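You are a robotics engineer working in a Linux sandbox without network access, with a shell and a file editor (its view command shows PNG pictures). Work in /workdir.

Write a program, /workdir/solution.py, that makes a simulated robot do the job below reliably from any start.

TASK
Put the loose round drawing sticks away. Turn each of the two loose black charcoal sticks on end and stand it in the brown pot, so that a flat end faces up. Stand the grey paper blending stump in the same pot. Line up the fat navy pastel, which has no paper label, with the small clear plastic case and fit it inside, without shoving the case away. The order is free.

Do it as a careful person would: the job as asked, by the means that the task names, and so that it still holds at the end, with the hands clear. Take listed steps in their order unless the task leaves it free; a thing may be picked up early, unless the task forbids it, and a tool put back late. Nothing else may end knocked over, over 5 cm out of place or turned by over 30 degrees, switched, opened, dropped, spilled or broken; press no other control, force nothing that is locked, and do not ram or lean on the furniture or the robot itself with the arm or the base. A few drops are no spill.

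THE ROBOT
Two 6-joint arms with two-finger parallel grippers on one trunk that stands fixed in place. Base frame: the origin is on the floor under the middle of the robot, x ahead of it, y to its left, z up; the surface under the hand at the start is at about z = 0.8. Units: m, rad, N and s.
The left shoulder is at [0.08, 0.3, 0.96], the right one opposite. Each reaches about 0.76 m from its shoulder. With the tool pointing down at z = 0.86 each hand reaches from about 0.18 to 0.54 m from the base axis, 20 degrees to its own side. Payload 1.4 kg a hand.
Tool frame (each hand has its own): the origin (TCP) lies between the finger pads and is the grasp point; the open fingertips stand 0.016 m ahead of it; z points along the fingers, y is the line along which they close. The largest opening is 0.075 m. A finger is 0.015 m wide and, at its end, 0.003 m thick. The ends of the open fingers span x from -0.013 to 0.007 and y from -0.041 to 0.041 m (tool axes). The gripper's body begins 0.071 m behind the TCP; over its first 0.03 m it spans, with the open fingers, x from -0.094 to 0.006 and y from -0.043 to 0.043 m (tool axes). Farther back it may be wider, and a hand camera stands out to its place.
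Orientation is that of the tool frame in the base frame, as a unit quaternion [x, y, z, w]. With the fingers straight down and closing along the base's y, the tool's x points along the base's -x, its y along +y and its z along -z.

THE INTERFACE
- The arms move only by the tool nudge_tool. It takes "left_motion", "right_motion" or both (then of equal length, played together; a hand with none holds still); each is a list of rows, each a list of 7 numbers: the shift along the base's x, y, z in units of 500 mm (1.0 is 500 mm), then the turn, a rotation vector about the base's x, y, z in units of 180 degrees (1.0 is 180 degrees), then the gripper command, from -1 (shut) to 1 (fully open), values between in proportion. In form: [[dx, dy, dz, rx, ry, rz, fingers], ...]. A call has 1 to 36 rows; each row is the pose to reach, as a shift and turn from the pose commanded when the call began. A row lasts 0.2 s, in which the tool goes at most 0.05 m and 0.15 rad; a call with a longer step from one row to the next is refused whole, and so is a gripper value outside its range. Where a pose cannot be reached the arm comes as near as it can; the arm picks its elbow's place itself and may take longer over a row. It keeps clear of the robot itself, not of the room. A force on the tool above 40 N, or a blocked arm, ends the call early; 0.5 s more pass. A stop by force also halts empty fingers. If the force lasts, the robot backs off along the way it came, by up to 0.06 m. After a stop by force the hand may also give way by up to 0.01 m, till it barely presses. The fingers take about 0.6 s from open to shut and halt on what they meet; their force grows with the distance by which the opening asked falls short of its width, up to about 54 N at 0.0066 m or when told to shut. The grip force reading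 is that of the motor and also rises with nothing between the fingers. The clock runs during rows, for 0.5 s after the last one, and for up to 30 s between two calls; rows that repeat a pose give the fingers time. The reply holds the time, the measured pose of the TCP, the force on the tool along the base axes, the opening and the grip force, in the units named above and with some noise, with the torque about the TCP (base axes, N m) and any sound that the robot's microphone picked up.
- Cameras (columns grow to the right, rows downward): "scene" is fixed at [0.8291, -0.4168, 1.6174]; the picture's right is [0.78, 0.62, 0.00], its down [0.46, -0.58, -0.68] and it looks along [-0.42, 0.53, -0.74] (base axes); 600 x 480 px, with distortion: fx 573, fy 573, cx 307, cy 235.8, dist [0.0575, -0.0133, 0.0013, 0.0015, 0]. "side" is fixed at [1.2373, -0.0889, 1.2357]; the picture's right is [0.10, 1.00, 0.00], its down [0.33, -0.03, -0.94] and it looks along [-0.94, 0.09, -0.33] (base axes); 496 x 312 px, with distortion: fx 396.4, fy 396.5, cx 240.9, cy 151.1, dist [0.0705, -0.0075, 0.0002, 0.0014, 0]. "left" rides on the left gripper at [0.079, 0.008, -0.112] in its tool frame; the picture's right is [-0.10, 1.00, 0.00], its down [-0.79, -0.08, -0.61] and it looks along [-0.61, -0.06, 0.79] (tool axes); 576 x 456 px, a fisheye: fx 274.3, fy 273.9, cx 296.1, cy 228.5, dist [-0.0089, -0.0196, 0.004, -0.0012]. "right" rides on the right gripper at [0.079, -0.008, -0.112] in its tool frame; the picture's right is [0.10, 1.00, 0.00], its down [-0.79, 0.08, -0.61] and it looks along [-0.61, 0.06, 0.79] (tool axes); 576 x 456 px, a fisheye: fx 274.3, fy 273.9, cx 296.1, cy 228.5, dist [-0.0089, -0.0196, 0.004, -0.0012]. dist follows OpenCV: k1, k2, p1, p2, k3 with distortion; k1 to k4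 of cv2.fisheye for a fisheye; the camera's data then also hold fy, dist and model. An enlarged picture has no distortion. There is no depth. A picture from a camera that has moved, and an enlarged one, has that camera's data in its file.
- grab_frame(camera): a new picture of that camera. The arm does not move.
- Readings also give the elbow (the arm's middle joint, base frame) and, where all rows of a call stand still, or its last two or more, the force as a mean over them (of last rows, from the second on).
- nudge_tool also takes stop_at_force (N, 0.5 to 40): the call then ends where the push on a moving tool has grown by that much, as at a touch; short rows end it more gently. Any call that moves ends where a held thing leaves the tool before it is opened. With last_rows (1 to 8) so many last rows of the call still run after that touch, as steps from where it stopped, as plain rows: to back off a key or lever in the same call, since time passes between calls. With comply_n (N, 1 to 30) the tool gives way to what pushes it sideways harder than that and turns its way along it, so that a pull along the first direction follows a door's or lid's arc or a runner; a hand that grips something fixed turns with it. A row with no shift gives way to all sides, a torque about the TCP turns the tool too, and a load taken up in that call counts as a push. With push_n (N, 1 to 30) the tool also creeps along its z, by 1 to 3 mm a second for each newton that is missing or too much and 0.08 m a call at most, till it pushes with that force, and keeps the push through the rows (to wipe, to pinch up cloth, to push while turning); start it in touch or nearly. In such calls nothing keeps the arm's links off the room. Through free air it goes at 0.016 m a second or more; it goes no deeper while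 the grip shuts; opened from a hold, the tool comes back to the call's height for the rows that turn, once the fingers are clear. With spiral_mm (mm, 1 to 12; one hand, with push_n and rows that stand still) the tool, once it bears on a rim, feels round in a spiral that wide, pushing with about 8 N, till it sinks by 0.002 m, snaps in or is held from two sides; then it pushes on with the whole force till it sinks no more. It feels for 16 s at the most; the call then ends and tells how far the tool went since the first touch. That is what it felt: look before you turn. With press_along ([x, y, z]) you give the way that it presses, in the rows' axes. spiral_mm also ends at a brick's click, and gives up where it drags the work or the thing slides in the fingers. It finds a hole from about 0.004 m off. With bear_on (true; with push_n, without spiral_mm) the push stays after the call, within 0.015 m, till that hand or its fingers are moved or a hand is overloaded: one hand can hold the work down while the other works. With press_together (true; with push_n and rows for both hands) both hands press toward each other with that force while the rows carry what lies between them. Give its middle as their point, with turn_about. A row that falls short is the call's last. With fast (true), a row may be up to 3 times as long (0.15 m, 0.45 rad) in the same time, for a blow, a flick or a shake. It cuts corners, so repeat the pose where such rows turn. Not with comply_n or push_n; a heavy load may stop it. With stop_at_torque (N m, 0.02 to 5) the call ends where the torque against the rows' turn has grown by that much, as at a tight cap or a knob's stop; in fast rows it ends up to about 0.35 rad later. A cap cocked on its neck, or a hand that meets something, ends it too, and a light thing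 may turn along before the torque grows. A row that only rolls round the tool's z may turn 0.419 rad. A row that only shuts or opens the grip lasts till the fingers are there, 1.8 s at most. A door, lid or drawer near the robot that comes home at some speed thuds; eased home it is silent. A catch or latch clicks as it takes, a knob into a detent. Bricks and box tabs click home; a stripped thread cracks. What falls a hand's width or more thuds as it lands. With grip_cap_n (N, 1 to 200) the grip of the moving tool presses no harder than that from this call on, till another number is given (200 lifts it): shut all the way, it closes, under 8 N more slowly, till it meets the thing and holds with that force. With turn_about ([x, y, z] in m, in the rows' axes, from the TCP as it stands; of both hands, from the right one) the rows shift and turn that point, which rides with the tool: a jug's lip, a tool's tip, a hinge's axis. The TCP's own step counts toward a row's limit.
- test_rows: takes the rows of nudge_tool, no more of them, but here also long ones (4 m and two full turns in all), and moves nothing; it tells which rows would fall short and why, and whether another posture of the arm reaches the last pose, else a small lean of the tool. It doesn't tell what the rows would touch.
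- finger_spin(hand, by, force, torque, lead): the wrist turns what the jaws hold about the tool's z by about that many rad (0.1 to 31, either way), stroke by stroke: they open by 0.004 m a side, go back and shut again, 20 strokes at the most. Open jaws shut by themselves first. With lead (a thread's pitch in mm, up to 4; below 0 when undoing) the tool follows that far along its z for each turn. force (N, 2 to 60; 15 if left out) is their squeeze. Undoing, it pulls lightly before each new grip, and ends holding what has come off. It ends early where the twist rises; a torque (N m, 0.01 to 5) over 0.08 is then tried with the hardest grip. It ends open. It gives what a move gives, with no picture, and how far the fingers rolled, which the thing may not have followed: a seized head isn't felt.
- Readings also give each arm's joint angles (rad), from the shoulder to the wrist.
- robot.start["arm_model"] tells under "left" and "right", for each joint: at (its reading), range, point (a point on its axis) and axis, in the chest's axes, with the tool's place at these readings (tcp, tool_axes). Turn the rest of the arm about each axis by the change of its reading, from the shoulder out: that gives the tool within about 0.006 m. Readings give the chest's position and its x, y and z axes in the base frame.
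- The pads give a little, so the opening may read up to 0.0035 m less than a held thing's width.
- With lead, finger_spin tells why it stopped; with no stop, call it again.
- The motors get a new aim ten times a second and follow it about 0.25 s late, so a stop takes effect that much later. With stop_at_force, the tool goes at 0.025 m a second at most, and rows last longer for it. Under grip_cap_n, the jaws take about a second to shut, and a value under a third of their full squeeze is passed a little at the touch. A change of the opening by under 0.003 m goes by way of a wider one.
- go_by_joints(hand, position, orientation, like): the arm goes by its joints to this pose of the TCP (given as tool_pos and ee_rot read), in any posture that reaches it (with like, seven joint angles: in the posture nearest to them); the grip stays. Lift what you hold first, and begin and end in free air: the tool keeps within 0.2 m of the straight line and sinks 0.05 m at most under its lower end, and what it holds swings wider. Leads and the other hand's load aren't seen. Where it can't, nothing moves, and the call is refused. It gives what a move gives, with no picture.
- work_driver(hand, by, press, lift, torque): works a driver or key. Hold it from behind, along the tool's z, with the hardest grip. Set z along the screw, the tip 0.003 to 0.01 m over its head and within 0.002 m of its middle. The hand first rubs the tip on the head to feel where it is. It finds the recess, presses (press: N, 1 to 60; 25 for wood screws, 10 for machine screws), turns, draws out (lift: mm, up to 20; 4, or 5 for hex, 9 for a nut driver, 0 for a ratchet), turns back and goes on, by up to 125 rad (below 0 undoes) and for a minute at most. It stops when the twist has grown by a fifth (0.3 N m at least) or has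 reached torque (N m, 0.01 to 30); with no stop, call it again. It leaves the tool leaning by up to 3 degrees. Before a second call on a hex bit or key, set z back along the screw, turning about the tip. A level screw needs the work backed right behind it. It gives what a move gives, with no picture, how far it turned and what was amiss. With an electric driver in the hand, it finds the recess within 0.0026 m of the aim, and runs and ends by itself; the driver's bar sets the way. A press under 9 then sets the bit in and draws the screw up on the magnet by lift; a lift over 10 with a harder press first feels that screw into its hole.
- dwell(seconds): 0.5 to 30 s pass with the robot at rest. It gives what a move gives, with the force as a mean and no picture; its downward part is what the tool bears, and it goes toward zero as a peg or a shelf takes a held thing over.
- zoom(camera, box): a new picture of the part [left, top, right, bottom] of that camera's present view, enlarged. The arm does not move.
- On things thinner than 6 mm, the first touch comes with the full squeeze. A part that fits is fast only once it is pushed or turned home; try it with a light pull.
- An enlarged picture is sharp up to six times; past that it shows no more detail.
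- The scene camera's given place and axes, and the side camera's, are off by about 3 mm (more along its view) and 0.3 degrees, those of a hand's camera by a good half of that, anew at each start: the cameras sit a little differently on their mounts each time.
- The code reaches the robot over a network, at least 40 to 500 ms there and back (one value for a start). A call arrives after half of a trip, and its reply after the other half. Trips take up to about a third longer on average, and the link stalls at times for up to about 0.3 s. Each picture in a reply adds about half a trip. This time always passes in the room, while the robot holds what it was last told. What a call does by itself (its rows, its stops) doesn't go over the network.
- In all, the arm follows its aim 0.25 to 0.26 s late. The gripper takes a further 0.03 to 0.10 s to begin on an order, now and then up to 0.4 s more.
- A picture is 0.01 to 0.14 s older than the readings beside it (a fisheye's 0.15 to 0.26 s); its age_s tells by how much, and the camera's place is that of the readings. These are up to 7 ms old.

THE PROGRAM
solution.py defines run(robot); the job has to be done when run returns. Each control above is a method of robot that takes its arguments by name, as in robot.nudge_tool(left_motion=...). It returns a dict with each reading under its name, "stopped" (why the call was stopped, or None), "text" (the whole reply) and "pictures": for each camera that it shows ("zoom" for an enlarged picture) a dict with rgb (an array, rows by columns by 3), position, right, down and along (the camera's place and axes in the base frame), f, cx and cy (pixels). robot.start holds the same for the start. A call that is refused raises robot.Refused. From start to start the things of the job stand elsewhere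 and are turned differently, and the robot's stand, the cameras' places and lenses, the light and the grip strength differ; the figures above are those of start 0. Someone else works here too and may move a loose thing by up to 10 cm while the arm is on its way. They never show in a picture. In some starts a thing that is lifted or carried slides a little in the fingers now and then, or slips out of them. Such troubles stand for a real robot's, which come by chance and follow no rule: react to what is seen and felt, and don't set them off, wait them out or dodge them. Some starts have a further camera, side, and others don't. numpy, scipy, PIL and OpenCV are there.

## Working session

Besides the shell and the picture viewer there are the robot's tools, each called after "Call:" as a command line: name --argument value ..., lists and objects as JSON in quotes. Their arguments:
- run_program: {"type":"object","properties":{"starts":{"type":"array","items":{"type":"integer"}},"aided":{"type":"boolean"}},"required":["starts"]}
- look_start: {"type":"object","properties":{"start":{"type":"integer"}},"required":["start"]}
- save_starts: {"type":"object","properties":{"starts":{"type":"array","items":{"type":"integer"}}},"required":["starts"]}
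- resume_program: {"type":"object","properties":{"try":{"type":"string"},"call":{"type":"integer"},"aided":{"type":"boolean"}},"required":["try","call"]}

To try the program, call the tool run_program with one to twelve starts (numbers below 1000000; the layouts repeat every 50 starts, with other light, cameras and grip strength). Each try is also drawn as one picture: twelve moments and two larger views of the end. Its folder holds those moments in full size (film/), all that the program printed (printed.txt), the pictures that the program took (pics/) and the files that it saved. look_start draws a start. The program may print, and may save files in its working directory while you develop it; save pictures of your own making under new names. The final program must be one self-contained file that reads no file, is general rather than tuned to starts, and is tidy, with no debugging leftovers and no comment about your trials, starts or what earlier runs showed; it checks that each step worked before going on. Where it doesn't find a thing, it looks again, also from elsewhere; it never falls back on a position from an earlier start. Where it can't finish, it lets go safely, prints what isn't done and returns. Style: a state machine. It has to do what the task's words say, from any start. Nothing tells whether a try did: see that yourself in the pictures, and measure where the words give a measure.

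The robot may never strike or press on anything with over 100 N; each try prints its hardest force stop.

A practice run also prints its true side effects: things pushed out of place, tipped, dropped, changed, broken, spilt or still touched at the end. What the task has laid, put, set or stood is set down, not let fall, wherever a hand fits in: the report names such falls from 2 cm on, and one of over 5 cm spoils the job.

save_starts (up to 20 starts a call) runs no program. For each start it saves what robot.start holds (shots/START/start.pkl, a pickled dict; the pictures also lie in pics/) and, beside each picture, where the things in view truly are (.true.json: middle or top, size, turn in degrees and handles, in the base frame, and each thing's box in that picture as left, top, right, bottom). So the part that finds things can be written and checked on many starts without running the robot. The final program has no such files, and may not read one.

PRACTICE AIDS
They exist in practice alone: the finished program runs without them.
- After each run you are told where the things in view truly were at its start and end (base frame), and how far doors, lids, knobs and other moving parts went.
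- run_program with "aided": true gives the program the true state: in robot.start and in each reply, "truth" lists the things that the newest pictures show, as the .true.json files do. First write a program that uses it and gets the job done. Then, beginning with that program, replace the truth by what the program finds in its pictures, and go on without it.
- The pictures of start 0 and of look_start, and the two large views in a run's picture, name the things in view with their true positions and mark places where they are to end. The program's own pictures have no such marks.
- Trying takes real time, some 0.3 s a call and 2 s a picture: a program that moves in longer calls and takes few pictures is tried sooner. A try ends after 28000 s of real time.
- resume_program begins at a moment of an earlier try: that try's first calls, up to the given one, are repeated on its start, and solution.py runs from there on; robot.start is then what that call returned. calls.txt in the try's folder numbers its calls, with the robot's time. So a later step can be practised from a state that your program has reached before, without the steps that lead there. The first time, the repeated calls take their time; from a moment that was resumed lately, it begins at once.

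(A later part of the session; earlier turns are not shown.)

Call:
run_program --starts '[302,304,306,314,315,317,320,322,324,330,335,339]' --aided true

```text
start 302: the program ran to its end; ended at 368 s after 183 calls; force stops 0; side effects: none; picture: runs/038_start302/film.png
truly, at the start (base frame, m): charcoal stick middle [0.549, 0.082, 0.805], turned 31.0 degrees; brush water pot middle [0.738, 0.137, 0.842], turned 85.0 degrees; charcoal stick middle [0.378, 0.161, 0.805], turned -5.0 degrees; paper blending stump middle [0.485, 0.003, 0.807], turned 175.0 degrees; fat pastel middle [0.32, -0.112, 0.811], turned -29.0 degrees; clear case top [0.478, -0.12, 0.804], turned 89.0 degrees; clear pastel case middle [0.478, -0.12, 0.813], turned 89.0 degrees; blue working pastel middle [0.644, 0.299, 0.812], turned -7.0 degrees; green working pastel middle [0.644, 0.227, 0.812], turned -7.0 degrees; pastel dish middle [0.65, 0.28, 0.807], turned -94.0 degrees; square pastel middle [0.61, -0.454, 0.815], turned -90.0 degrees; red working pastel middle [0.656, 0.335, 0.812], turned -1.0 degrees; yellow working pastel middle [0.656, 0.263, 0.812], turned -1.0 degrees; square pastel middle [0.63, -0.454, 0.815], turned -89.0 degrees; square pastel middle [0.61, -0.501, 0.815], turned -90.0 degrees; square pastel middle [0.65, -0.453, 0.815], turned -90.0 degrees
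truly, at the end (base frame, m): charcoal stick middle [0.751, 0.151, 0.863], turned -125.0 degrees; brush water pot middle [0.738, 0.137, 0.842], turned 85.0 degrees; charcoal stick middle [0.747, 0.114, 0.866], turned -84.0 degrees; paper blending stump middle [0.751, 0.135, 0.866], turned -177.0 degrees; fat pastel middle [0.477, -0.118, 0.815], turned -91.0 degrees; clear case top [0.478, -0.12, 0.804], turned 90.0 degrees; square pastel middle [0.61, -0.454, 0.815], turned -90.0 degrees; square pastel middle [0.61, -0.501, 0.815], turned -90.0 degrees; square pastel middle [0.61, -0.548, 0.815], turned -89.0 degrees; square pastel middle [0.63, -0.454, 0.815], turned -89.0 degrees; square pastel middle [0.63, -0.5, 0.815], turned -90.0 degrees; square pastel middle [0.63, -0.548, 0.814], turned -90.0 degrees; clear pastel case middle [0.478, -0.12, 0.813], turned 90.0 degrees; square pastel middle [0.65, -0.453, 0.815], turned -90.0 degrees
Everything is put away.
ap gr st ap gr st ap gr la ap gr st ap gr la ap gr al in t=363

start 304: the program ran to its end; ended at 286 s after 142 calls; force stops 0; side effects: none; picture: runs/038_start304/film.png
truly, at the start (base frame, m): charcoal stick middle [0.501, 0.004, 0.805], turned -92.0 degrees; brush water pot middle [0.709, 0.017, 0.842], turned 154.0 degrees; charcoal stick middle [0.368, 0.191, 0.805], turned -161.0 degrees; paper blending stump middle [0.331, 0.088, 0.807], turned 166.0 degrees; fat pastel middle [0.402, -0.021, 0.811], turned -64.0 degrees; clear case top [0.362, -0.195, 0.804], turned 17.0 degrees; clear pastel case middle [0.362, -0.195, 0.813], turned 17.0 degrees; blue working pastel middle [0.594, 0.249, 0.812], turned -7.0 degrees; red working pastel middle [0.606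, 0.285, 0.812], turned -1.0 degrees; pastel dish middle [0.6, 0.23, 0.807], turned -94.0 degrees; yellow working pastel middle [0.606, 0.213, 0.812], turned -1.0 degrees; green working pastel middle [0.594, 0.177, 0.812], turned -7.0 degrees; square pastel middle [0.56, -0.504, 0.815], turned -90.0 degrees; sanguine pastel pencil middle [0.64, 0.42, 0.804], turned -2.0 degrees; square pastel middle [0.58, -0.504, 0.815], turned -89.0 degrees; indigo pastel pencil middle [0.64, 0.455, 0.804], turned 2.0 degrees
truly, at the end (base frame, m): charcoal stick middle [0.724, 0.036, 0.866], turned -131.0 degrees; brush water pot middle [0.709, 0.017, 0.842], turned 154.0 degrees; charcoal stick middle [0.715, -0.006, 0.865], turned 85.0 degrees; paper blending stump middle [0.73, 0.005, 0.875], turned 122.0 degrees; fat pastel middle [0.361, -0.196, 0.815], turned -163.0 degrees; clear case top [0.362, -0.195, 0.804], turned 17.0 degrees; clear pastel case middle [0.362, -0.195, 0.813], turned 17.0 degrees; square pastel middle [0.56, -0.504, 0.815], turned -90.0 degrees; square pastel middle [0.56, -0.551, 0.815], turned -90.0 degrees; square pastel middle [0.58, -0.504, 0.815], turned -89.0 degrees; square pastel middle [0.56, -0.598, 0.815], turned -89.0 degrees; square pastel middle [0.58, -0.55, 0.815], turned -90.0 degrees; square pastel middle [0.6, -0.503, 0.815], turned -90.0 degrees; square pastel middle [0.58, -0.598, 0.814], turned -90.0 degrees; square pastel middle [0.56, -0.644, 0.815], turned -90.0 degrees; square pastel middle [0.6, -0.55, 0.815], turned -90.0 degrees
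Everything is put away.
ap gr st ap gr st ap gr st ap gr al in t=281

start 306: the program ran to its end; ended at 277 s after 152 calls; force stops 0; side effects: none; picture: runs/038_start306/film.png
truly, at the start (base frame, m): charcoal stick middle [0.542, 0.121, 0.805], turned -81.0 degrees; brush water pot middle [0.65, -0.061, 0.842], turned -137.0 degrees; charcoal stick middle [0.342, 0.04, 0.805], turned 94.0 degrees; paper blending stump middle [0.405, -0.019, 0.807], turned -110.0 degrees; fat pastel middle [0.428, -0.183, 0.811], turned 178.0 degrees; clear case top [0.464, -0.263, 0.804], turned -152.0 degrees; clear pastel case middle [0.464, -0.263, 0.813], turned -152.0 degrees; blue working pastel middle [0.644, 0.249, 0.812], turned -7.0 degrees; red working pastel middle [0.656, 0.285, 0.812], turned -1.0 degrees; pastel dish middle [0.65, 0.23, 0.807], turned -94.0 degrees; yellow working pastel middle [0.656, 0.213, 0.812], turned -1.0 degrees; green working pastel middle [0.644, 0.177, 0.812], turned -7.0 degrees; square pastel middle [0.61, -0.504, 0.815], turned -90.0 degrees; square pastel middle [0.63, -0.504, 0.815], turned -89.0 degrees; sanguine pastel pencil middle [0.69, 0.42, 0.804], turned -2.0 degrees; square pastel middle [0.65, -0.503, 0.815], turned -90.0 degrees
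truly, at the end (base frame, m): charcoal stick middle [0.665, -0.041, 0.866], turned -125.0 degrees; brush water pot middle [0.65, -0.061, 0.842], turned -137.0 degrees; charcoal stick middle [0.649, -0.082, 0.864], turned 114.0 degrees; paper blending stump middle [0.665, -0.076, 0.873], turned 130.0 degrees; fat pastel middle [0.465, -0.263, 0.815], turned 30.0 degrees; clear case top [0.464, -0.263, 0.804], turned -152.0 degrees; clear pastel case middle [0.464, -0.263, 0.813], turned -152.0 degrees; square pastel middle [0.61, -0.504, 0.815], turned -90.0 degrees; square pastel middle [0.61, -0.551, 0.815], turned -90.0 degrees; square pastel middle [0.61, -0.598, 0.815], turned -89.0 degrees; square pastel middle [0.63, -0.504, 0.815], turned -89.0 degrees; square pastel middle [0.63, -0.55, 0.815], turned -90.0 degrees; square pastel middle [0.61, -0.644, 0.815], turned -90.0 degrees; square pastel middle [0.63, -0.598, 0.814], turned -90.0 degrees
Everything is put away.
ap gr st ap gr st ap gr st ap gr al in t=273

start 314: the program ran to its end; ended at 405 s after 196 calls; force stops 0; side effects: none; picture: runs/038_start314/film.png
truly, at the start (base frame, m): charcoal stick middle [0.597, 0.037, 0.805], turned -58.0 degrees; brush water pot middle [0.735, -0.016, 0.842], turned 10.0 degrees; charcoal stick middle [0.517, -0.016, 0.805], turned -77.0 degrees; paper blending stump middle [0.383, -0.033, 0.807], turned -103.0 degrees; fat pastel middle [0.466, -0.137, 0.811], turned -8.0 degrees; clear case top [0.452, -0.248, 0.804], turned -32.0 degrees; clear pastel case middle [0.452, -0.248, 0.813], turned -32.0 degrees; blue working pastel middle [0.694, 0.249, 0.812], turned -7.0 degrees; red working pastel middle [0.706, 0.285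, 0.812], turned -1.0 degrees; pastel dish middle [0.7, 0.23, 0.807], turned -94.0 degrees; yellow working pastel middle [0.706, 0.213, 0.812], turned -1.0 degrees; green working pastel middle [0.694, 0.177, 0.812], turned -7.0 degrees; square pastel middle [0.66, -0.504, 0.815], turned -90.0 degrees; square pastel middle [0.68, -0.504, 0.815], turned -89.0 degrees; sanguine pastel pencil middle [0.74, 0.42, 0.804], turned -2.0 degrees; square pastel middle [0.66, -0.551, 0.815], turned -90.0 degrees
truly, at the end (base frame, m): charcoal stick middle [0.735, -0.013, 0.866], turned 175.0 degrees; brush water pot middle [0.735, -0.016, 0.842], turned 10.0 degrees; charcoal stick middle [0.751, -0.002, 0.864], turned 1.0 degrees; paper blending stump middle [0.745, -0.036, 0.872], turned 98.0 degrees; fat pastel middle [0.452, -0.249, 0.815], turned -33.0 degrees; clear case top [0.452, -0.247, 0.804], turned -33.0 degrees; clear pastel case middle [0.452, -0.247, 0.813], turned -33.0 degrees
Everything is put away.
ap gr st ap gr st ap gr al in ap gr la ap gr st t=399

start 315: the program ran to its end; ended at 300 s after 147 calls; force stops 0; side effects: none; picture: runs/038_start315/film.png
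truly, at the start (base frame, m): charcoal stick middle [0.48, 0.108, 0.805], turned -110.0 degrees; brush water pot middle [0.699, 0.167, 0.842], turned -91.0 degrees; charcoal stick middle [0.43, 0.16, 0.805], turned -90.0 degrees; paper blending stump middle [0.357, 0.203, 0.807], turned -71.0 degrees; fat pastel middle [0.276, -0.128, 0.811], turned -96.0 degrees; clear case top [0.442, -0.207, 0.804], turned 116.0 degrees; clear pastel case middle [0.442, -0.207, 0.813], turned 116.0 degrees; square pastel middle [0.56, -0.404, 0.815], turned -90.0 degrees; green working pastel middle [0.594, 0.277, 0.812], turned -7.0 degrees; blue working pastel middle [0.594, 0.349, 0.812], turned -7.0 degrees; yellow working pastel middle [0.606, 0.313, 0.812], turned -1.0 degrees; pastel dish middle [0.6, 0.33, 0.807], turned -94.0 degrees; square pastel middle [0.58, -0.404, 0.815], turned -89.0 degrees; square pastel middle [0.56, -0.451, 0.815], turned -90.0 degrees; red working pastel middle [0.606, 0.385, 0.812], turned -1.0 degrees; square pastel middle [0.6, -0.403, 0.815], turned -90.0 degrees
truly, at the end (base frame, m): charcoal stick middle [0.683, 0.159, 0.862], turned 169.0 degrees; brush water pot middle [0.699, 0.167, 0.842], turned -91.0 degrees; charcoal stick middle [0.723, 0.172, 0.866], turned -173.0 degrees; paper blending stump middle [0.719, 0.159, 0.873], turned -26.0 degrees; fat pastel middle [0.442, -0.213, 0.815], turned -64.0 degrees; clear case top [0.441, -0.207, 0.804], turned 116.0 degrees; square pastel middle [0.56, -0.451, 0.815], turned -90.0 degrees; square pastel middle [0.56, -0.498, 0.815], turned -89.0 degrees; square pastel middle [0.56, -0.404, 0.815], turned -90.0 degrees; square pastel middle [0.56, -0.544, 0.815], turned -90.0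 degrees; clear pastel case middle [0.441, -0.207, 0.813], turned 116.0 degrees; square pastel middle [0.56, -0.592, 0.815], turned -90.0 degrees; square pastel middle [0.58, -0.45, 0.815], turned -90.0 degrees; square pastel middle [0.58, -0.498, 0.814], turned -90.0 degrees; square pastel middle [0.58, -0.404, 0.815], turned -89.0 degrees; square pastel middle [0.58, -0.545, 0.814], turned -90.0 degrees
Everything is put away.
ap gr st ap gr st ap gr st ap gr al in t=294

start 317: the program ran to its end; ended at 352 s after 182 calls; force stops 0; side effects: charcoal broken; picture: runs/038_start317/film.png
truly, at the start (base frame, m): charcoal stick middle [0.503, 0.033, 0.805], turned -58.0 degrees; brush water pot middle [0.762, 0.044, 0.842], turned -7.0 degrees; charcoal stick middle [0.404, -0.025, 0.805], turned 54.0 degrees; paper blending stump middle [0.336, 0.155, 0.807], turned -114.0 degrees; fat pastel middle [0.299, -0.052, 0.811], turned 85.0 degrees; clear case top [0.377, -0.187, 0.804], turned -120.0 degrees; clear pastel case middle [0.377, -0.187, 0.813], turned -120.0 degrees; blue working pastel middle [0.594, 0.249, 0.812], turned -7.0 degrees; red working pastel middle [0.606, 0.285, 0.812], turned -1.0 degrees; pastel dish middle [0.6, 0.23, 0.807], turned -94.0 degrees; yellow working pastel middle [0.606, 0.213, 0.812], turned -1.0 degrees; green working pastel middle [0.594, 0.177, 0.812], turned -7.0 degrees; square pastel middle [0.56, -0.504, 0.815], turned -90.0 degrees; sanguine pastel pencil middle [0.64, 0.42, 0.804], turned -2.0 degrees; square pastel middle [0.58, -0.504, 0.815], turned -89.0 degrees; indigo pastel pencil middle [0.64, 0.455, 0.804], turned 2.0 degrees
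truly, at the end (base frame, m): charcoal stick middle [0.754, 0.053, 0.859], turned 153.0 degrees; brush water pot middle [0.762, 0.044, 0.842], turned -7.0 degrees; charcoal stick middle [7.796, -188.597, -60.0], turned 56.0 degrees; paper blending stump middle [0.775, 0.036, 0.867], turned -2.0 degrees; fat pastel middle [0.374, -0.189, 0.815], turned 60.0 degrees; clear case top [0.377, -0.187, 0.804], turned -120.0 degrees; clear pastel case middle [0.377, -0.187, 0.813], turned -120.0 degrees; square pastel middle [0.56, -0.504, 0.815], turned -90.0 degrees; square pastel middle [0.56, -0.551, 0.815], turned -90.0 degrees; square pastel middle [0.58, -0.504, 0.815], turned -89.0 degrees; square pastel middle [0.56, -0.598, 0.815], turned -89.0 degrees; square pastel middle [0.58, -0.55, 0.815], turned -90.0 degrees; square pastel middle [0.56, -0.644, 0.815], turned -90.0 degrees; square pastel middle [0.58, -0.598, 0.814], turned -90.0 degrees; square pastel middle [0.6, -0.503, 0.815], turned -90.0 degrees; square pastel middle [0.6, -0.55, 0.815], turned -90.0 degrees
Not done: a charcoal stick is not seen to stand in the pot
ap gr st ap gr st ap gr st ap gr al in t=352

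start 320: the program ran to its end; ended at 1566 s after 668 calls; force stops 1, the hardest at 40 N; side effects: none; picture: runs/038_start320/film.png
truly, at the start (base frame, m): charcoal stick middle [0.55, 0.16, 0.805], turned -90.0 degrees; brush water pot middle [0.73, 0.042, 0.842], turned -101.0 degrees; charcoal stick middle [0.507, 0.241, 0.805], turned -71.0 degrees; paper blending stump middle [0.361, 0.168, 0.807], turned -167.0 degrees; fat pastel middle [0.422, -0.07, 0.811], turned 79.0 degrees; clear case top [0.428, 0.024, 0.804], turned 157.0 degrees; square pastel middle [0.61, -0.404, 0.815], turned -90.0 degrees; green working pastel middle [0.644, 0.277, 0.812], turned -7.0 degrees; blue working pastel middle [0.644, 0.349, 0.812], turned -7.0 degrees; pastel dish middle [0.65, 0.33, 0.807], turned -94.0 degrees; yellow working pastel middle [0.656, 0.313, 0.812], turned -1.0 degrees; square pastel middle [0.61, -0.451, 0.815], turned -90.0 degrees; red working pastel middle [0.656, 0.385, 0.812], turned -1.0 degrees; square pastel middle [0.63, -0.45, 0.815], turned -90.0 degrees; clear pastel case middle [0.428, 0.024, 0.813], turned 157.0 degrees; square pastel middle [0.61, -0.498, 0.815], turned -89.0 degrees
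truly, at the end (base frame, m): charcoal stick middle [0.729, 0.021, 0.865], turned 96.0 degrees; brush water pot middle [0.73, 0.042, 0.842], turned -101.0 degrees; charcoal stick middle [0.749, 0.056, 0.865], turned 175.0 degrees; paper blending stump middle [0.749, 0.031, 0.873], turned -43.0 degrees; fat pastel middle [0.329, -0.265, 0.811], turned 97.0 degrees; clear case top [0.437, 0.035, 0.804], turned 160.0 degrees; square pastel middle [0.61, -0.451, 0.815], turned -90.0 degrees; square pastel middle [0.61, -0.404, 0.815], turned -90.0 degrees; square pastel middle [0.61, -0.498, 0.815], turned -89.0 degrees; square pastel middle [0.61, -0.544, 0.815], turned -90.0 degrees; square pastel middle [0.63, -0.45, 0.815], turned -90.0 degrees; square pastel middle [0.63, -0.404, 0.815], turned -89.0 degrees; square pastel middle [0.63, -0.498, 0.814], turned -90.0 degrees; square pastel middle [0.61, -0.592, 0.815], turned -90.0 degrees; square pastel middle [0.63, -0.545, 0.814], turned -90.0 degrees; square pastel middle [0.65, -0.45, 0.815], turned -90.0 degrees
STOP 87 stopped in row 11 (left hand): the held thing left the tool; the commanded pose 
STOP 254 stopped in row 17 (right hand): the force on the tool passed its limit at 40 N (
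Not done: the navy pastel is not seen to lie in its case
ap gr st ap gr st ap gr st la ap gr al re al re al re la ap gr la ap gr st ap gr al re al re al re la ap gr al re al re la ap gr al re la ap gr al re la ap gr al re la ap gr al re al re al re la ap gr al re al re al re la ap gr al re al re al re la ap gr al re al re al re la ap gr al re al re al re la ap gr la ap gr al re al re al re la ap gr al re al re al re la ap gr al re al re al re la t=1556

start 322: the program ran to its end; ended at 259 s after 132 calls; force stops 0; side effects: none; picture: runs/038_start322/film.png
truly, at the start (base frame, m): charcoal stick middle [0.494, 0.036, 0.805], turned -96.0 degrees; brush water pot middle [0.783, 0.135, 0.842], turned 99.0 degrees; charcoal stick middle [0.298, 0.145, 0.805], turned 0.0 degrees; paper blending stump middle [0.319, 0.072, 0.807], turned 144.0 degrees; fat pastel middle [0.345, -0.07, 0.811], turned 20.0 degrees; clear case top [0.426, 0.02, 0.804], turned 100.0 degrees; square pastel middle [0.56, -0.404, 0.815], turned -90.0 degrees; green working pastel middle [0.594, 0.277, 0.812], turned -7.0 degrees; blue working pastel middle [0.594, 0.349, 0.812], turned -7.0 degrees; yellow working pastel middle [0.606, 0.313, 0.812], turned -1.0 degrees; pastel dish middle [0.6, 0.33, 0.807], turned -94.0 degrees; square pastel middle [0.58, -0.404, 0.815], turned -89.0 degrees; square pastel middle [0.56, -0.451, 0.815], turned -90.0 degrees; red working pastel middle [0.606, 0.385, 0.812], turned -1.0 degrees; square pastel middle [0.6, -0.403, 0.815], turned -90.0 degrees; square pastel middle [0.58, -0.45, 0.815], turned -90.0 degrees
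truly, at the end (base frame, m): charcoal stick middle [0.797, 0.152, 0.864], turned -135.0 degrees; brush water pot middle [0.783, 0.135, 0.842], turned 99.0 degrees; charcoal stick middle [0.79, 0.117, 0.862], turned -17.0 degrees; paper blending stump middle [0.803, 0.126, 0.873], turned 168.0 degrees; fat pastel middle [0.428, 0.021, 0.815], turned 100.0 degrees; clear case top [0.427, 0.02, 0.804], turned 100.0 degrees; square pastel middle [0.56, -0.451, 0.815], turned -90.0 degrees; square pastel middle [0.56, -0.498, 0.815], turned -89.0 degrees; square pastel middle [0.56, -0.404, 0.815], turned -90.0 degrees; square pastel middle [0.56, -0.544, 0.815], turned -90.0 degrees; square pastel middle [0.58, -0.45, 0.815], turned -90.0 degrees; square pastel middle [0.58, -0.498, 0.814], turned -90.0 degrees; square pastel middle [0.56, -0.592, 0.815], turned -90.0 degrees; square pastel middle [0.58, -0.404, 0.815], turned -89.0 degrees; square pastel middle [0.58, -0.545, 0.814], turned -90.0 degrees; square pastel middle [0.6, -0.45, 0.815], turned -90.0 degrees
truly, parts that move: easel desk turns from 0 (shut) to 50 (open) degrees: -0 at the start, -0 to -0 on the way, -0 at the end
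Everything is put away.
ap gr st ap gr st ap gr al in ap gr st t=254

start 324: the program ran to its end; ended at 321 s after 143 calls; force stops 0; side effects: none; picture: runs/038_start324/film.png
truly, at the start (base frame, m): charcoal stick middle [0.533, 0.196, 0.805], turned 70.0 degrees; brush water pot middle [0.627, 0.112, 0.842], turned 81.0 degrees; charcoal stick middle [0.453, 0.028, 0.805], turned -128.0 degrees; paper blending stump middle [0.362, 0.165, 0.807], turned 139.0 degrees; fat pastel middle [0.366, -0.069, 0.811], turned -35.0 degrees; clear case top [0.473, -0.199, 0.804], turned 103.0 degrees; clear pastel case middle [0.473, -0.199, 0.813], turned 103.0 degrees; blue working pastel middle [0.644, 0.299, 0.812], turned -7.0 degrees; green working pastel middle [0.644, 0.227, 0.812], turned -7.0 degrees; pastel dish middle [0.65, 0.28, 0.807], turned -94.0 degrees; yellow working pastel middle [0.656, 0.263, 0.812], turned -1.0 degrees; red working pastel middle [0.656, 0.335, 0.812], turned -1.0 degrees; square pastel middle [0.61, -0.501, 0.815], turned -90.0 degrees; square pastel middle [0.63, -0.5, 0.815], turned -90.0 degrees; square pastel middle [0.61, -0.548, 0.815], turned -89.0 degrees; sanguine pastel pencil middle [0.69, 0.47, 0.804], turned -2.0 degrees
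truly, at the end (base frame, m): charcoal stick middle [0.615, 0.122, 0.86], turned 3.0 degrees; brush water pot middle [0.627, 0.112, 0.842], turned 81.0 degrees; charcoal stick middle [0.615, 0.099, 0.863], turned 50.0 degrees; paper blending stump middle [0.633, 0.092, 0.871], turned 72.0 degrees; fat pastel middle [0.471, -0.201, 0.815], turned -75.0 degrees; clear case top [0.47, -0.199, 0.804], turned 105.0 degrees; clear pastel case middle [0.47, -0.199, 0.813], turned 105.0 degrees; square pastel middle [0.61, -0.454, 0.815], turned -90.0 degrees; square pastel middle [0.61, -0.501, 0.815], turned -90.0 degrees; square pastel middle [0.61, -0.548, 0.815], turned -89.0 degrees; square pastel middle [0.61, -0.594, 0.815], turned -90.0 degrees; square pastel middle [0.63, -0.454, 0.815], turned -89.0 degrees; square pastel middle [0.63, -0.5, 0.815], turned -90.0 degrees; square pastel middle [0.63, -0.548, 0.814], turned -90.0 degrees; square pastel middle [0.61, -0.642, 0.815], turned -90.0 degrees; square pastel middle [0.63, -0.595, 0.814], turned -90.0 degrees
Everything is put away.
ap gr st ap gr st re st ap gr st ap gr al in t=314

start 330: the program ran to its end; ended at 324 s after 154 calls; force stops 0; side effects: none; picture: runs/038_start330/film.png
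truly, at the start (base frame, m): charcoal stick middle [0.592, 0.187, 0.805], turned 73.0 degrees; brush water pot middle [0.69, 0.171, 0.842], turned -76.0 degrees; charcoal stick middle [0.417, 0.248, 0.805], turned -94.0 degrees; paper blending stump middle [0.511, 0.23, 0.807], turned 121.0 degrees; fat pastel middle [0.462, -0.087, 0.811], turned 54.0 degrees; clear case top [0.601, 0.049, 0.804], turned 176.0 degrees; green working pastel middle [0.694, 0.277, 0.812], turned -7.0 degrees; blue working pastel middle [0.694, 0.349, 0.812], turned -7.0 degrees; square pastel middle [0.66, -0.451, 0.815], turned -90.0 degrees; pastel dish middle [0.7, 0.33, 0.807], turned -94.0 degrees; yellow working pastel middle [0.706, 0.313, 0.812], turned -1.0 degrees; red working pastel middle [0.706, 0.385, 0.812], turned -1.0 degrees; clear pastel case middle [0.601, 0.049, 0.813], turned 176.0 degrees; square pastel middle [0.68, -0.45, 0.815], turned -90.0 degrees; square pastel middle [0.66, -0.498, 0.815], turned -89.0 degrees; square pastel middle [0.68, -0.498, 0.814], turned -90.0 degrees
truly, at the end (base frame, m): charcoal stick middle [0.702, 0.177, 0.864], turned 154.0 degrees; brush water pot middle [0.69, 0.171, 0.842], turned -76.0 degrees; charcoal stick middle [0.712, 0.173, 0.865], turned 161.0 degrees; paper blending stump middle [0.702, 0.151, 0.875], turned -82.0 degrees; fat pastel middle [0.601, 0.052, 0.815], turned -6.0 degrees; clear case top [0.602, 0.052, 0.804], turned 175.0 degrees
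Everything is put away.
ap gr st ap gr st ap gr st ap gr al in t=319

start 335: the program ran to its end; ended at 293 s after 150 calls; force stops 0; side effects: none; picture: runs/038_start335/film.png
truly, at the start (base frame, m): charcoal stick middle [0.55, 0.06, 0.805], turned -90.0 degrees; brush water pot middle [0.599, -0.071, 0.842], turned -62.0 degrees; charcoal stick middle [0.471, 0.124, 0.805], turned -92.0 degrees; paper blending stump middle [0.426, 0.02, 0.807], turned 166.0 degrees; fat pastel middle [0.469, -0.105, 0.811], turned 56.0 degrees; clear case top [0.494, -0.263, 0.804], turned -6.0 degrees; clear pastel case middle [0.494, -0.263, 0.813], turned -6.0 degrees; blue working pastel middle [0.644, 0.249, 0.812], turned -7.0 degrees; red working pastel middle [0.656, 0.285, 0.812], turned -1.0 degrees; pastel dish middle [0.65, 0.23, 0.807], turned -94.0 degrees; yellow working pastel middle [0.656, 0.213, 0.812], turned -1.0 degrees; green working pastel middle [0.644, 0.177, 0.812], turned -7.0 degrees; square pastel middle [0.61, -0.504, 0.815], turned -90.0 degrees; square pastel middle [0.63, -0.504, 0.815], turned -89.0 degrees; sanguine pastel pencil middle [0.69, 0.42, 0.804], turned -2.0 degrees; square pastel middle [0.65, -0.503, 0.815], turned -90.0 degrees
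truly, at the end (base frame, m): charcoal stick middle [0.615, -0.078, 0.861], turned -157.0 degrees; brush water pot middle [0.599, -0.071, 0.842], turned -62.0 degrees; charcoal stick middle [0.618, -0.059, 0.865], turned -179.0 degrees; paper blending stump middle [0.604, -0.054, 0.868], turned 57.0 degrees; fat pastel middle [0.492, -0.262, 0.815], turned 173.0 degrees; clear case top [0.494, -0.263, 0.804], turned -6.0 degrees; clear pastel case middle [0.494, -0.263, 0.813], turned -6.0 degrees; square pastel middle [0.61, -0.504, 0.815], turned -90.0 degrees; square pastel middle [0.61, -0.551, 0.815], turned -90.0 degrees; square pastel middle [0.61, -0.598, 0.815], turned -89.0 degrees; square pastel middle [0.63, -0.504, 0.815], turned -89.0 degrees; square pastel middle [0.63, -0.55, 0.815], turned -90.0 degrees; square pastel middle [0.61, -0.644, 0.815], turned -90.0 degrees
Everything is put away.
ap gr st ap gr st ap gr st ap gr al in t=287

start 339: the program ran to its end; ended at 387 s after 183 calls; force stops 0; side effects: none; picture: runs/038_start339/film.png
truly, at the start (base frame, m): charcoal stick middle [0.47, -0.056, 0.805], turned 10.0 degrees; brush water pot middle [0.78, 0.037, 0.842], turned 157.0 degrees; charcoal stick middle [0.385, 0.02, 0.805], turned -6.0 degrees; paper blending stump middle [0.301, 0.174, 0.807], turned 101.0 degrees; fat pastel middle [0.375, -0.062, 0.811], turned -86.0 degrees; clear case top [0.382, -0.197, 0.804], turned 119.0 degrees; clear pastel case middle [0.382, -0.197, 0.813], turned 119.0 degrees; blue working pastel middle [0.594, 0.249, 0.812], turned -7.0 degrees; red working pastel middle [0.606, 0.285, 0.812], turned -1.0 degrees; pastel dish middle [0.6, 0.23, 0.807], turned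 -94.0 degrees; yellow working pastel middle [0.606, 0.213, 0.812], turned -1.0 degrees; green working pastel middle [0.594, 0.177, 0.812], turned -7.0 degrees; square pastel middle [0.56, -0.504, 0.815], turned -90.0 degrees; sanguine pastel pencil middle [0.64, 0.42, 0.804], turned -2.0 degrees; square pastel middle [0.58, -0.504, 0.815], turned -89.0 degrees; indigo pastel pencil middle [0.64, 0.455, 0.804], turned 2.0 degrees
truly, at the end (base frame, m): charcoal stick middle [0.779, 0.057, 0.863], turned -48.0 degrees; brush water pot middle [0.78, 0.037, 0.842], turned 157.0 degrees; charcoal stick middle [0.76, 0.032, 0.864], turned -147.0 degrees; paper blending stump middle [0.77, 0.045, 0.866], turned 146.0 degrees; fat pastel middle [0.382, -0.195, 0.815], turned -60.0 degrees; clear case top [0.38, -0.194, 0.804], turned 119.0 degrees; clear pastel case middle [0.38, -0.194, 0.813], turned 119.0 degrees; square pastel middle [0.56, -0.504, 0.815], turned -90.0 degrees; square pastel middle [0.56, -0.551, 0.815], turned -90.0 degrees; square pastel middle [0.56, -0.598, 0.815], turned -89.0 degrees; square pastel middle [0.58, -0.504, 0.815], turned -89.0 degrees; square pastel middle [0.58, -0.55, 0.815], turned -90.0 degrees; square pastel middle [0.56, -0.644, 0.815], turned -90.0 degrees; square pastel middle [0.58, -0.598, 0.814], turned -90.0 degrees; square pastel middle [0.6, -0.503, 0.815], turned -90.0 degrees; square pastel middle [0.6, -0.55, 0.815], turned -90.0 degrees
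Everything is put away.
ap gr al in ap gr st ap gr la ap gr st ap gr st t=381
```

```bash
cd /workdir/runs/038_start317 && cut -c1-190 log.txt | head -75; grep -n "meet\|set_fingers" moves.txt | cut -c1-220
```

```text
SURVEY #0 t=0
  swing #1 l True to 220,470,950 miss -0.3,0.2,-0.3 gap37.0
  swing #3 r True to 220,-470,950 miss -0.7,0.7,-0.2 gap39.3
  spot po po 759,37,842 y0 s0.83
  spot ch ch 402,-35,805 y55 s0.90 | ch 500,24,805 y123 s0.88
  spot bl bl 332,145,807 y66 s0.72
  spot na na 298,-61,812 y87 s0.80
  spot cl cl 376,-195,814 y61 s0.87
  edge 0.246 stood 0 boxed False things 6
CHOOSE #9 t=13
  plan ch 402,-35,805 y55 s0.90 left b14 r0 cost 0.6 
APPROACH #9 t=13
  swing #10 l True to 431,6,862 miss -3.8,-1.7,-7.5 gap34.0
  near #12 ch 396,-28,809 y48 s0.95 d -5.4,6.9,4.0  T[ch 404,-25,805 y54 t0 f800]
GRIP #12 t=24
  touch #15 True misread 2.7 miss 1.7,2.0,-0.4
  near #17 ch 395,-27,806 y48 s0.93 d -1.6,0.3,1.0  T[ch 404,-25,805 y54 t0 f800]
   SOUND None 98]
chest position: [0.0001, -0.0001, 0.96]
chest axes: [[1.0, 0.0, 0.0], [0.0, 1.0, 0.0], [0.0, 0.0, 1.0]]
heard: crash
  fingers #19 0 gap 7.1 at 433,4,817  => 
STAND #20 t=36
  held #22 44.0,0.0,23.7 -> 44.0,0.0,23.7 b15->15 s0.00  true-in-tool -82,-44,31 wt1  T[ch 503,33,805 y-58 t0 f800]
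  swing #23 l True to 624,27,1014 miss 2.2,2.4,-0.6 gap7.1
  held #25 44.0,0.0,23.7 -> 44.0,0.0,23.7 b15->15 s0.00  true-in-tool 240,-7,29 wt69  T[ch 503,33,805 y-58 t0 f800]
  pot #25 po 775,49,859 y-0 s0.73 d 16,12,17 tilt [-2.4 -3.5]  T[po 762,44,842 y-7 t0]
  go #26 miss 2.3,-0.6,-14.5  T[ch 503,33,805 y-58 t0 f800] T[po 762,44,842 y-7 t0]
  go #27 miss -1.2,-0.8,13.3  T[ch 503,33,805 y-58 t0 f800] T[po 762,44,842 y-7 t0]
  lower #36 left -7.6  T[ch 503,33,805 y-58 t0 f800] T[po 762,44,842 y-7 t0]
  fingers #37 34 gap 34.0 at 770,68,912  T[ch 503,33,805 y-58 t0 f800] T[po 762,44,842 y-7 t0] =>  T[ch 503,33,805 y-58 t0 f800] T[po 762,44,842 y-7 t0]
  go #38 miss -3.5,-1.8,8.9  T[ch 503,33,805 y-58 t0 f800] T[po 762,44,842 y-7 t0]
SURVEY #38 t=74
  swing #39 l True to 220,470,950 miss -1.5,-0.2,-5.6 gap37.0
  spot po po 759,37,842 y0 s0.83
  gained False
  spot ch ch 500,24,805 y123 s0.88 | ch 640,408,805 y-2 s0.71
  spot bl bl 333,145,807 y66 s0.67
  spot na na 298,-61,812 y87 s0.80
  spot cl cl 376,-196,814 y61 s0.87
  edge 0.246 stood 0 boxed False things 6
CHOOSE #50 t=82
  plan ch 500,24,805 y123 s0.88 right b18 r-15 cost 4.0 
APPROACH #50 t=82
  swing #51 r True to 525,-20,863 miss -2.3,3.3,-6.1 gap33.8
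  near #52 ch 499,32,807 y125 s0.96 d -0.9,7.7,2.4  T[ch 503,33,805 y-58 t0 f800]
GRIP #52 t=98
  touch #54 True misread 1.4 miss -0.5,0.3,-3.2
  near #55 ch 500,32,805 y125 s0.98 d 1.2,0.5,0.5  T[ch 503,33,805 y-58 t0 f800]
  fingers #57 0 gap 8.7 at 527,-11,819  =>  T[ch 504,34,805 y-57 t12 f799] T[po 762,44,842 y-7 t0]
STAND #58 t=109
  held #59 43.2,0.0,29.5 -> 43.1,-0.5,30.1 b19->19 s0.80  true-in-tool 42,1,32 wt0  T[ch 500,35,850 y-57 t14 f844]
  swing #60 r True to 658,-74,1019 miss 1.2,0.6,2.5 gap8.7
  held #62 43.1,-0.5,30.1 -> 42.7,-0.2,29.4 b19->19 s0.77  true-in-tool 41,6,25 wt75  T[ch 656,-75,968 y45 t81 f906]
  pot #62 po 763,39,833 y-0 s0.79 d 4,2,-10 tilt [0.5 3.5]  T[po 762,44,842 y-7 t0]
  go #63 miss 1.9,2.7,-15.4  T[ch 735,43,1014 y-178 t103 f952] T[po 762,44,842 y-7 t0]
  go #64 miss -0.2,-0.2,-10.1  T[ch 737,47,974 y-177 t103 f913] T[po 762,44,842 y-7 t0]
  lower #71 left 0.3  T[ch 745,50,866 y165 t97 f804] T[po 762,44,842 y-7 t0]
  fingers #72 34 gap 33.8 at 733,44,914  T[ch 745,50,866 y165 t97 f804] T[po 762,44,842 y-7 t0] =>  T[ch 739,50,866 y171 t103 f804] T[po 762,44,842 y-7 t0]
  go #73 miss 0.5,-1.9,15.4  T[ch 739,50,866 y171 t103 f804] T[po 762,44,842 y-7 t0]
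SURVEY #73 t=145
  swing #74 r True to 220,-470,950 miss -0.1,1.1,-2.7 gap37.7
  spot po po 759,37,842 y0 s0.81
  gained True
  spot ch ch 640,408,805 y-2 s0.71
  spot bl bl 332,146,807 y66 s0.69
  spot na na 298,-61,812 y87 s0.80
  spot cl cl 376,-195,814 y61 s0.88
  edge 0.246 stood 1 boxed False things 5
CHOOSE #85 t=152
  plan bl 332,146,807 y66 s0.69 left b18 r0 cost 0.8 
APPROACH #85 t=152
  swing #86 l True to 314,104,862 miss -0.3,-0.7,-1.2 gap38.2
  near #88 bl 342,143,809 y60 s0.97 d 9.2,-2.9,2.0  T[bl 336,155,807 y-114 t0 f800]
GRIP #88 t=168
7:#18 t32.8 send<meet<grip l rows4 cmd 0,0,0 got 5,-4,-0 at 433,4,819 F [-3  2  3]  | el1.07 G28 heard: crash
8:#19 t33.6 send<set_fingers<_set l rows1 cmd 0,0,0 got -0,0,0 at 433,4,820 F [-2  2  3]  | el1.07 G29 
23:#37 t69.1 send<set_fingers<_set l rows1 cmd 0,0,0 got 0,0,-2 at 770,68,912 F [ 3 -1  0]  T[ch 503,33,805 y-58 t0 f800] T[po 762,44,842 y-7 t0] | el0.51 G0 
29:#56 t105.1 send<meet<grip r rows4 cmd 0,0,0 got 0,1,-3 at 527,-11,820 F [-4 -2  2]  T[ch 504,34,805 y-57 t12 f799] T[po 762,44,842 y-7 t0] | el0.82 G37 
30:#57 t106.0 send<set_fingers<_set r rows1 cmd 0,0,0 got 0,0,-0 at 527,-11,820 F [-4 -1  2]  T[ch 504,34,805 y-57 t12 f799] T[po 762,44,842 y-7 t0] | el0.82 G37 
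43:#72 t140.2 send<set_fingers<_set r rows1 cmd 0,0,0 got 0,0,2 at 733,44,914 F [0 0 1]  T[ch 739,50,866 y171 t103 f804] T[po 762,44,842 y-7 t0] | el0.40 G0 
49:#93 t176.1 send<set_fingers<_set l rows1 cmd 0,0,0 got -6,3,-0 at 314,104,818 F [-6  0  8]  T[ch 739,50,866 y171 t103 f804] T[po 762,44,842 y-7 t0] | el1.90 G16 
50:#94 t177.0 send<set_fingers<_set l rows1 cmd 0,0,0 got 0,-0,-0 at 314,104,818 F [-4  1  8]  T[bl 331,158,807 y-115 t15 f798] T[po 762,44,842 y-7 t0] | el1.90 G38 
68:#115 t218.5 send<set_fingers<_set l rows1 cmd 0,0,0 got -2,1,-1 at 729,43,941 F [-4  2  0]  T[bl 737,39,876 y-177 t98 f803] T[po 761,45,843 y-7 t1] | el0.47 G0 
77:#135 t259.7 send<set_fingers<_set r rows1 cmd 0,0,0 got -1,-1,-1 at 299,-53,825 F [-2 -1  2]  T[bl 775,36,867 y-2 t98 f800] T[po 762,44,842 y-7 t0] | el1.78 G18 
85:#146 t278.8 send<set_fingers<_set r rows1 cmd 0,0,0 got -0,0,-0 at 376,-187,839 F [1 0 1]  T[na 374,-189,815 y60 t12] T[cl 377,-187,813 y-120 t0] | el1.98 G0 
87:#148 t281.3 send<set_fingers<_set r rows1 cmd 0,0,0 got 0,1,1 at 371,-188,847 F [ 0  0 -2]  T[na 374,-189,815 y60 t12] T[cl 377,-187,813 y-120 t0] | el1.96 G0 
```

```bash
cd /workdir/runs/038_start320 && cut -c1-170 log.txt | sed -n '60,190p'
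```

```text
  gained True
  spot ch 
  spot bl bl 354,171,807 y13 s0.75
  spot na na 414,-69,812 y81 s0.81
  spot cl cl 421,25,814 y156 s0.79
  edge 0.290 stood 2 boxed False things 4
CHOOSE #77 t=161
  plan bl 354,171,807 y13 s0.75 left b18 r3 cost 0.3 
APPROACH #77 t=161
  swing #78 l True to 399,181,862 miss -1.8,-2.1,-2.7 gap37.9
  near #79 bl 361,164,807 y16 s0.87 d 6.4,-6.6,0.5  T[bl 361,168,807 y-167 t0 f800]
GRIP #79 t=174
  touch #81 True misread -1.4 miss 0.7,0.4,-0.6
  near #82 bl 361,164,809 y16 s0.71 d -0.4,0.4,2.0  T[bl 361,168,807 y-167 t0 f800]
  fingers #83 0 gap 13.2 at 402,180,817  =>  T[ch 729,21,864 y96 t77 f803] T[po 730,42,842 y-101 t0]
  fingers #84 0 gap 12.7 at 402,180,817  =>  T[bl 359,173,808 y-167 t8 f799] T[po 730,42,842 y-101 t0]
STAND #85 t=187
  held #86 38.4,0.0,23.7 -> 32.6,1.5,34.9 b18->36 s0.62  true-in-tool 29,5,41 wt17  T[bl 360,170,832 y-166 t21 f804]
   STOPPED stopped in row 11 (left hand): the held thing left the tool; the commanded pose is now the measured one
  swing #87 l False to 623,154,1027 miss 99.8,-9.3,53.3 gap0.0
LAY #87 t=190
SURVEY #87 t=190
  swing #88 l True to 220,470,950 miss -1.3,1.2,3.9 gap37.9
  spot po po 724,41,842 y0 s0.85
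  spot ch 
  spot bl bl 467,158,807 y9 s0.74
  spot na na 414,-69,812 y81 s0.81
  spot cl cl 421,25,814 y156 s0.79
  edge 0.288 stood 2 boxed False things 4
CHOOSE #93 t=197
  plan na 414,-69,812 y81 s0.81 right b5 r0 cost 1.1 
APPROACH #93 t=197
  swing #94 r True to 413,-68,871 miss -8.3,-1.3,-4.6 gap74.9
  near #95 na 436,-41,804 y76 s0.90 d 21.6,27.3,-7.6  T[na 422,-70,811 y79 t0]
GRIP #95 t=210
  settle #98 r True to 434,-41,818 miss -1.8,-3.8,-0.5 gap74.9
  settle #102 r True to 425,-40,817 miss 7.7,4.4,-0.7 gap74.9
  settle #106 r True to 424,-42,818 miss 1.4,0.7,0.4 gap74.9
  fingers #108 0 gap 51.8 at 423,-43,817  =>  T[bl 474,157,807 y-171 t63 f798] T[po 730,42,842 y-101 t0]
ALIGN #109 t=241
  swing #110 r True to 418,20,874 miss 34.1,32.0,6.5 gap51.8
  held #111 -3.8,0.0,11.9 -> -2.5,-1.1,9.8 b0->0 s0.78  true-in-tool 26,-18,8 wt4  T[na 389,-44,858 y157 t15]
  near #111 None d   T[cl 428,24,813 y157 t0]
  case #111 None  T[cl 428,24,813 y157 t0]
RELOCATE #111 t=247
  swing #112 r True to 413,-68,881 miss -15.0,-12.4,-8.7 gap51.8
  spot cl cl 342,112,814 y20 s0.54
ALIGN #117 t=254
  swing #118 r True to 342,107,873 miss 6.4,16.3,13.1 gap51.8
  held #120 -2.5,-1.1,9.8 -> -4.0,-1.5,11.9 b0->-0 s0.73  true-in-tool 41,4,10 wt3  T[na 346,51,844 y-158 t20]
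  near #120 None d   T[cl 428,24,813 y157 t0]
  case #120 None  T[cl 428,24,813 y157 t0]
RELOCATE #120 t=265
  swing #121 r True to 413,-68,881 miss -14.6,-14.1,1.5 gap51.8
  spot cl cl 350,103,814 y19 s0.53
ALIGN #126 t=274
  swing #127 r True to 350,97,874 miss 4.9,14.7,-0.5 gap51.8
  held #129 -4.0,-1.5,11.9 -> -3.7,-1.5,11.5 b-0->-0 s0.74  true-in-tool 40,3,9 wt2  T[na 355,44,859 y-158 t19]
  near #129 None d   T[cl 428,24,813 y157 t0]
  case #129 None  T[cl 428,24,813 y157 t0]
RELOCATE #129 t=285
LAY #129 t=285
  swing #130 r True to 413,-68,871 miss -6.6,-9.7,-5.2 gap51.6
  touch #134 True misread -4.8 miss 15.0,7.7,7.7
  fingers #135 75 gap 74.6 at 397,-80,819  T[na 399,-100,812 y84 t13] T[cl 428,24,813 y157 t0] =>  T[na 399,-100,811 y84 t13] T[cl 428,24,813 y157 t0]
SURVEY #136 t=305
  swing #137 r True to 220,-470,950 miss 11.7,-15.1,-11.1 gap37.2
  spot po po 724,41,842 y0 s0.84
  spot ch 
  spot bl bl 467,158,807 y9 s0.71
  spot na na 391,-99,812 y85 s0.83
  spot cl cl 421,25,814 y156 s0.79
  edge 0.288 stood 2 boxed False things 4
CHOOSE #142 t=312
  plan bl 467,158,807 y9 s0.71 left b5 r3 cost 4.6 via bl 428,180,807 y-135 s0.00
APPROACH #142 t=312
  swing #143 l True to 468,159,862 miss -3.1,-1.8,-10.2 gap37.9
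  near #144 bl 473,153,811 y12 s0.94 d 5.9,-4.9,3.7  T[bl 474,157,807 y-171 t63 f798]
GRIP #144 t=325
  touch #146 True misread -0.9 miss -2.0,1.0,-0.6
  near #147 bl 473,154,810 y12 s0.81 d -0.5,0.5,3.1  T[bl 474,157,807 y-171 t63 f798]
  fingers #148 0 gap 13.2 at 474,158,817  =>  T[na 399,-100,811 y84 t13] T[cl 428,24,813 y157 t0]
  fingers #149 0 gap 13.0 at 474,158,817  =>  T[bl 473,161,807 y-170 t49 f797] T[po 730,42,842 y-101 t0]
LAY #150 t=338
  swing #151 l True to 429,181,861 miss 0.3,3.8,-1.1 gap13.0
  touch #153 True misread -0.3 miss -2.8,1.3,-0.1
  fingers #154 38 gap 37.7 at 425,184,817  T[bl 428,179,807 y-138 t51 f797] T[po 730,42,842 y-101 t0] =>  T[bl 428,179,807 y-138 t51 f797] T[po 730,42,842 y-101 t0]
SURVEY #155 t=351
  swing #156 l True to 220,470,950 miss -3.2,0.6,-5.2 gap37.9
  spot po po 724,41,842 y0 s0.85
  spot ch 
  spot bl bl 421,181,807 y42 s0.73
  spot na na 391,-99,812 y85 s0.83
  spot cl cl 421,25,814 y156 s0.79
  edge 0.290 stood 2 boxed False things 4
CHOOSE #161 t=358
  plan bl 421,181,807 y42 s0.73 left b22 r0 cost 0.0 
APPROACH #161 t=358
  swing #163 l True to 387,150,862 miss 0.5,-2.2,0.2 gap37.9
  near #165 bl 425,177,810 y45 s0.90 d 3.2,-3.4,3.0  T[bl 428,179,807 y-138 t51 f797]
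GRIP #165 t=378
  touch #167 True misread 1.1 miss -1.0,1.8,-0.1
  near #169 bl 423,180,806 y45 s0.80 d -1.7,3.1,-1.5  T[bl 428,179,807 y-138 t51 f797]
  fingers #170 0 gap 13.2 at 397,138,816  =>  T[bl 436,170,807 y-139 t21 f798] T[po 730,42,842 y-101 t0]
  fingers #171 0 gap 12.7 at 397,138,816  =>  T[bl 436,170,807 y-139 t21 f798] T[po 730,42,842 y-101 t0]
STAND #172 t=392
  held #174 40.0,0.0,27.5 -> 38.3,0.8,27.8 b24->25 s0.69  true-in-tool 39,6,29 wt2  T[bl 429,176,851 y-139 t18 f840]
  swing #175 l True to 645,146,1025 miss 1.0,4.1,-4.6 gap12.7
  held #177 38.3,0.8,27.8 -> 38.2,1.4,27.0 b25->24 s0.71  true-in-tool 44,3,32 wt76  T[bl 643,146,975 y-31 t77 f903]
  pot #177 po 736,36,856 y0 s0.64 d 12,-5,13 tilt [-0.8  2.9]  T[po 730,42,842 y-101 t0]
  go #178 miss 6.5,-4.1,9.3  T[bl 724,50,995 y-156 t93 f922] T[po 730,42,842 y-101 t0]
  go #179 miss 0.1,1.0,1.1  T[bl 732,45,970 y-156 t94 f897] T[po 730,42,842 y-101 t0]
  lower #189 left 2.6  T[bl 735,42,876 y-59 t88 f803] T[po 730,42,842 y-101 t0]
  fingers #190 38 gap 37.9 at 727,41,929  T[bl 735,42,876 y-59 t88 f803] T[po 730,42,842 y-101 t0] =>  T[bl 749,31,873 y-43 t77 f801] T[po 730,42,842 y-101 t0]
  go #191 miss -0.7,2.0,9.3  T[bl 749,31,873 y-43 t77 f801] T[po 730,42,842 y-101 t0]
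SURVEY #191 t=437
  swing #192 l True to 220,470,950 miss -0.4,0.0,-1.9 gap37.9
  spot po po 724,41,842 y0 s0.82
  gained True
  spot ch 
  spot bl 
  spot na na 391,-99,812 y85 s0.83
  spot cl cl 421,25,814 y156 s0.79
  edge 0.290 stood 3 boxed False things 3
CHOOSE #197 t=445
  plan na 391,-99,812 y85 s0.83 right b0 r0 cost 3.0 
APPROACH #197 t=445
  swing #198 r True to 388,-98,870 miss -2.5,2.9,-2.7 gap74.9
  near #199 na 411,-74,806 y81 s0.84 d 20.7,24.4,-5.5  T[na 399,-100,811 y84 t13]
GRIP #199 t=458
  settle #201 r True to 409,-74,820 miss -0.3,0.0,0.5 gap74.9
```

```bash
cd /workdir/runs && for r in 038_*; do echo -n "$r: "; grep -h "meet" $r/moves.txt | sed -E 's/.*got ([-0-9,]+) .* (G[0-9]+).*/\1 \2;/' | tr '\n' ' '; echo -n " | others: ";  grep -h "set_fingers" $r/moves.txt | sed -E 's/.* (G[0-9]+).*/\1/' | grep -v "G0$" | tr '\n' ' '; echo; done; sed -n 1,9p 038_start317/moves.txt | cut -c1-200; sed -n 15,20p 038_start317/calls.txt | cut -c1-400
```

```text
038_start302: -2,3,-1 G36; -0,3,-1 G19;  | others: G36 G19 G17 G33 G17 G37 G16 G17 
038_start304: 3,-1,-0 G37; -2,5,-1 G18;  | others: G37 G17 G16 G37 G17 
038_start306: -2,-3,-1 G37; -0,0,-2 G37;  | others: G37 G38 G16 G37 G17 
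038_start314: -3,-1,0 G36; -3,-3,-4 G28; -2,-5,-0 G36;  | others: G36 G16 G39 G17 G19 G36 
038_start315: 1,-0,0 G18; -3,2,-1 G34;  | others: G18 G35 G16 G34 G16 
038_start317: 5,-4,-0 G28; 0,1,-3 G37;  | others: G29 G37 G16 G38 G18 
038_start320: 4,1,0 G33; 1,-0,-0 G34;  | others: G32 G33 G20 G51 G19 G16 G33 G17 G50 G18 G18 G17 G19 G20 G18 G18 G18 G18 G18 G17 G16 G18 G18 
038_start322: -6,1,-0 G35; 0,-2,-0 G38;  | others: G35 G37 G16 G16 G34 
038_start324: 5,-1,-1 G39; -2,1,-1 G19;  | others: G38 G19 G16 G39 G18 
038_start330: -5,-0,-1 G39; 0,0,-2 G20;  | others: G39 G17 G39 G20 G16 
038_start335: -5,-0,-0 G34; -2,-1,-0 G34;  | others: G34 G34 G16 G34 G16 
038_start339: 2,-4,-1 G38; 1,-2,-0 G39; -0,0,0 G37;  | others: G16 G38 G39 G37 G18 G38 
#1 t5.2 send<swing l rows20 cmd -177,169,65 got -177,169,65 at 220,470,950 F [1 1 1]  | el1.91 G0 
#3 t11.4 send<swing r rows21 cmd -176,-170,66 got -176,-170,66 at 221,-471,950 F [ 2 -1  1]  | el1.91 G0 
#10 t24.5 send<swing l rows29 cmd 211,-464,-87 got 214,-462,-81 at 434,8,869 F [1 1 2]  | el1.04 G0 
#13 t28.0 send<go l rows10 cmd -7,2,-56 got -7,-0,-49 at 428,8,820 F [ 4 -1  6]  | el1.06 G0 
#14 t29.1 send<go l rows2 cmd -0,0,-6 got -0,-0,-0 at 428,7,820 F [ 5 -1  6]  | el1.07 G0 
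#15 t30.2 send<go l rows2 cmd 0,-0,4 got 0,0,0 at 428,7,820 F [4 0 5]  | el1.07 G0 
#18 t32.8 send<meet<grip l rows4 cmd 0,0,0 got 5,-4,-0 at 433,4,819 F [-3  2  3]  | el1.07 G28 heard: crash
#19 t33.6 send<set_fingers<_set l rows1 cmd 0,0,0 got -0,0,0 at 433,4,820 F [-2  2  3]  | el1.07 G29 
#20 t35.9 send<go l rows8 cmd 2,-1,65 got -10,4,41 at 423,8,860 F [ 2  0 -2]  T[ch 503,33,805 y-58 t0 f800] T[po 762,44,842 y-7 t0] | el0.93 G29 
15 30.2 s nudge_tool
16 30.3 s grab_frame
17 30.6 s grab_frame
18 32.8 s nudge_tool
19 33.6 s nudge_tool
20 35.9 s nudge_tool
```

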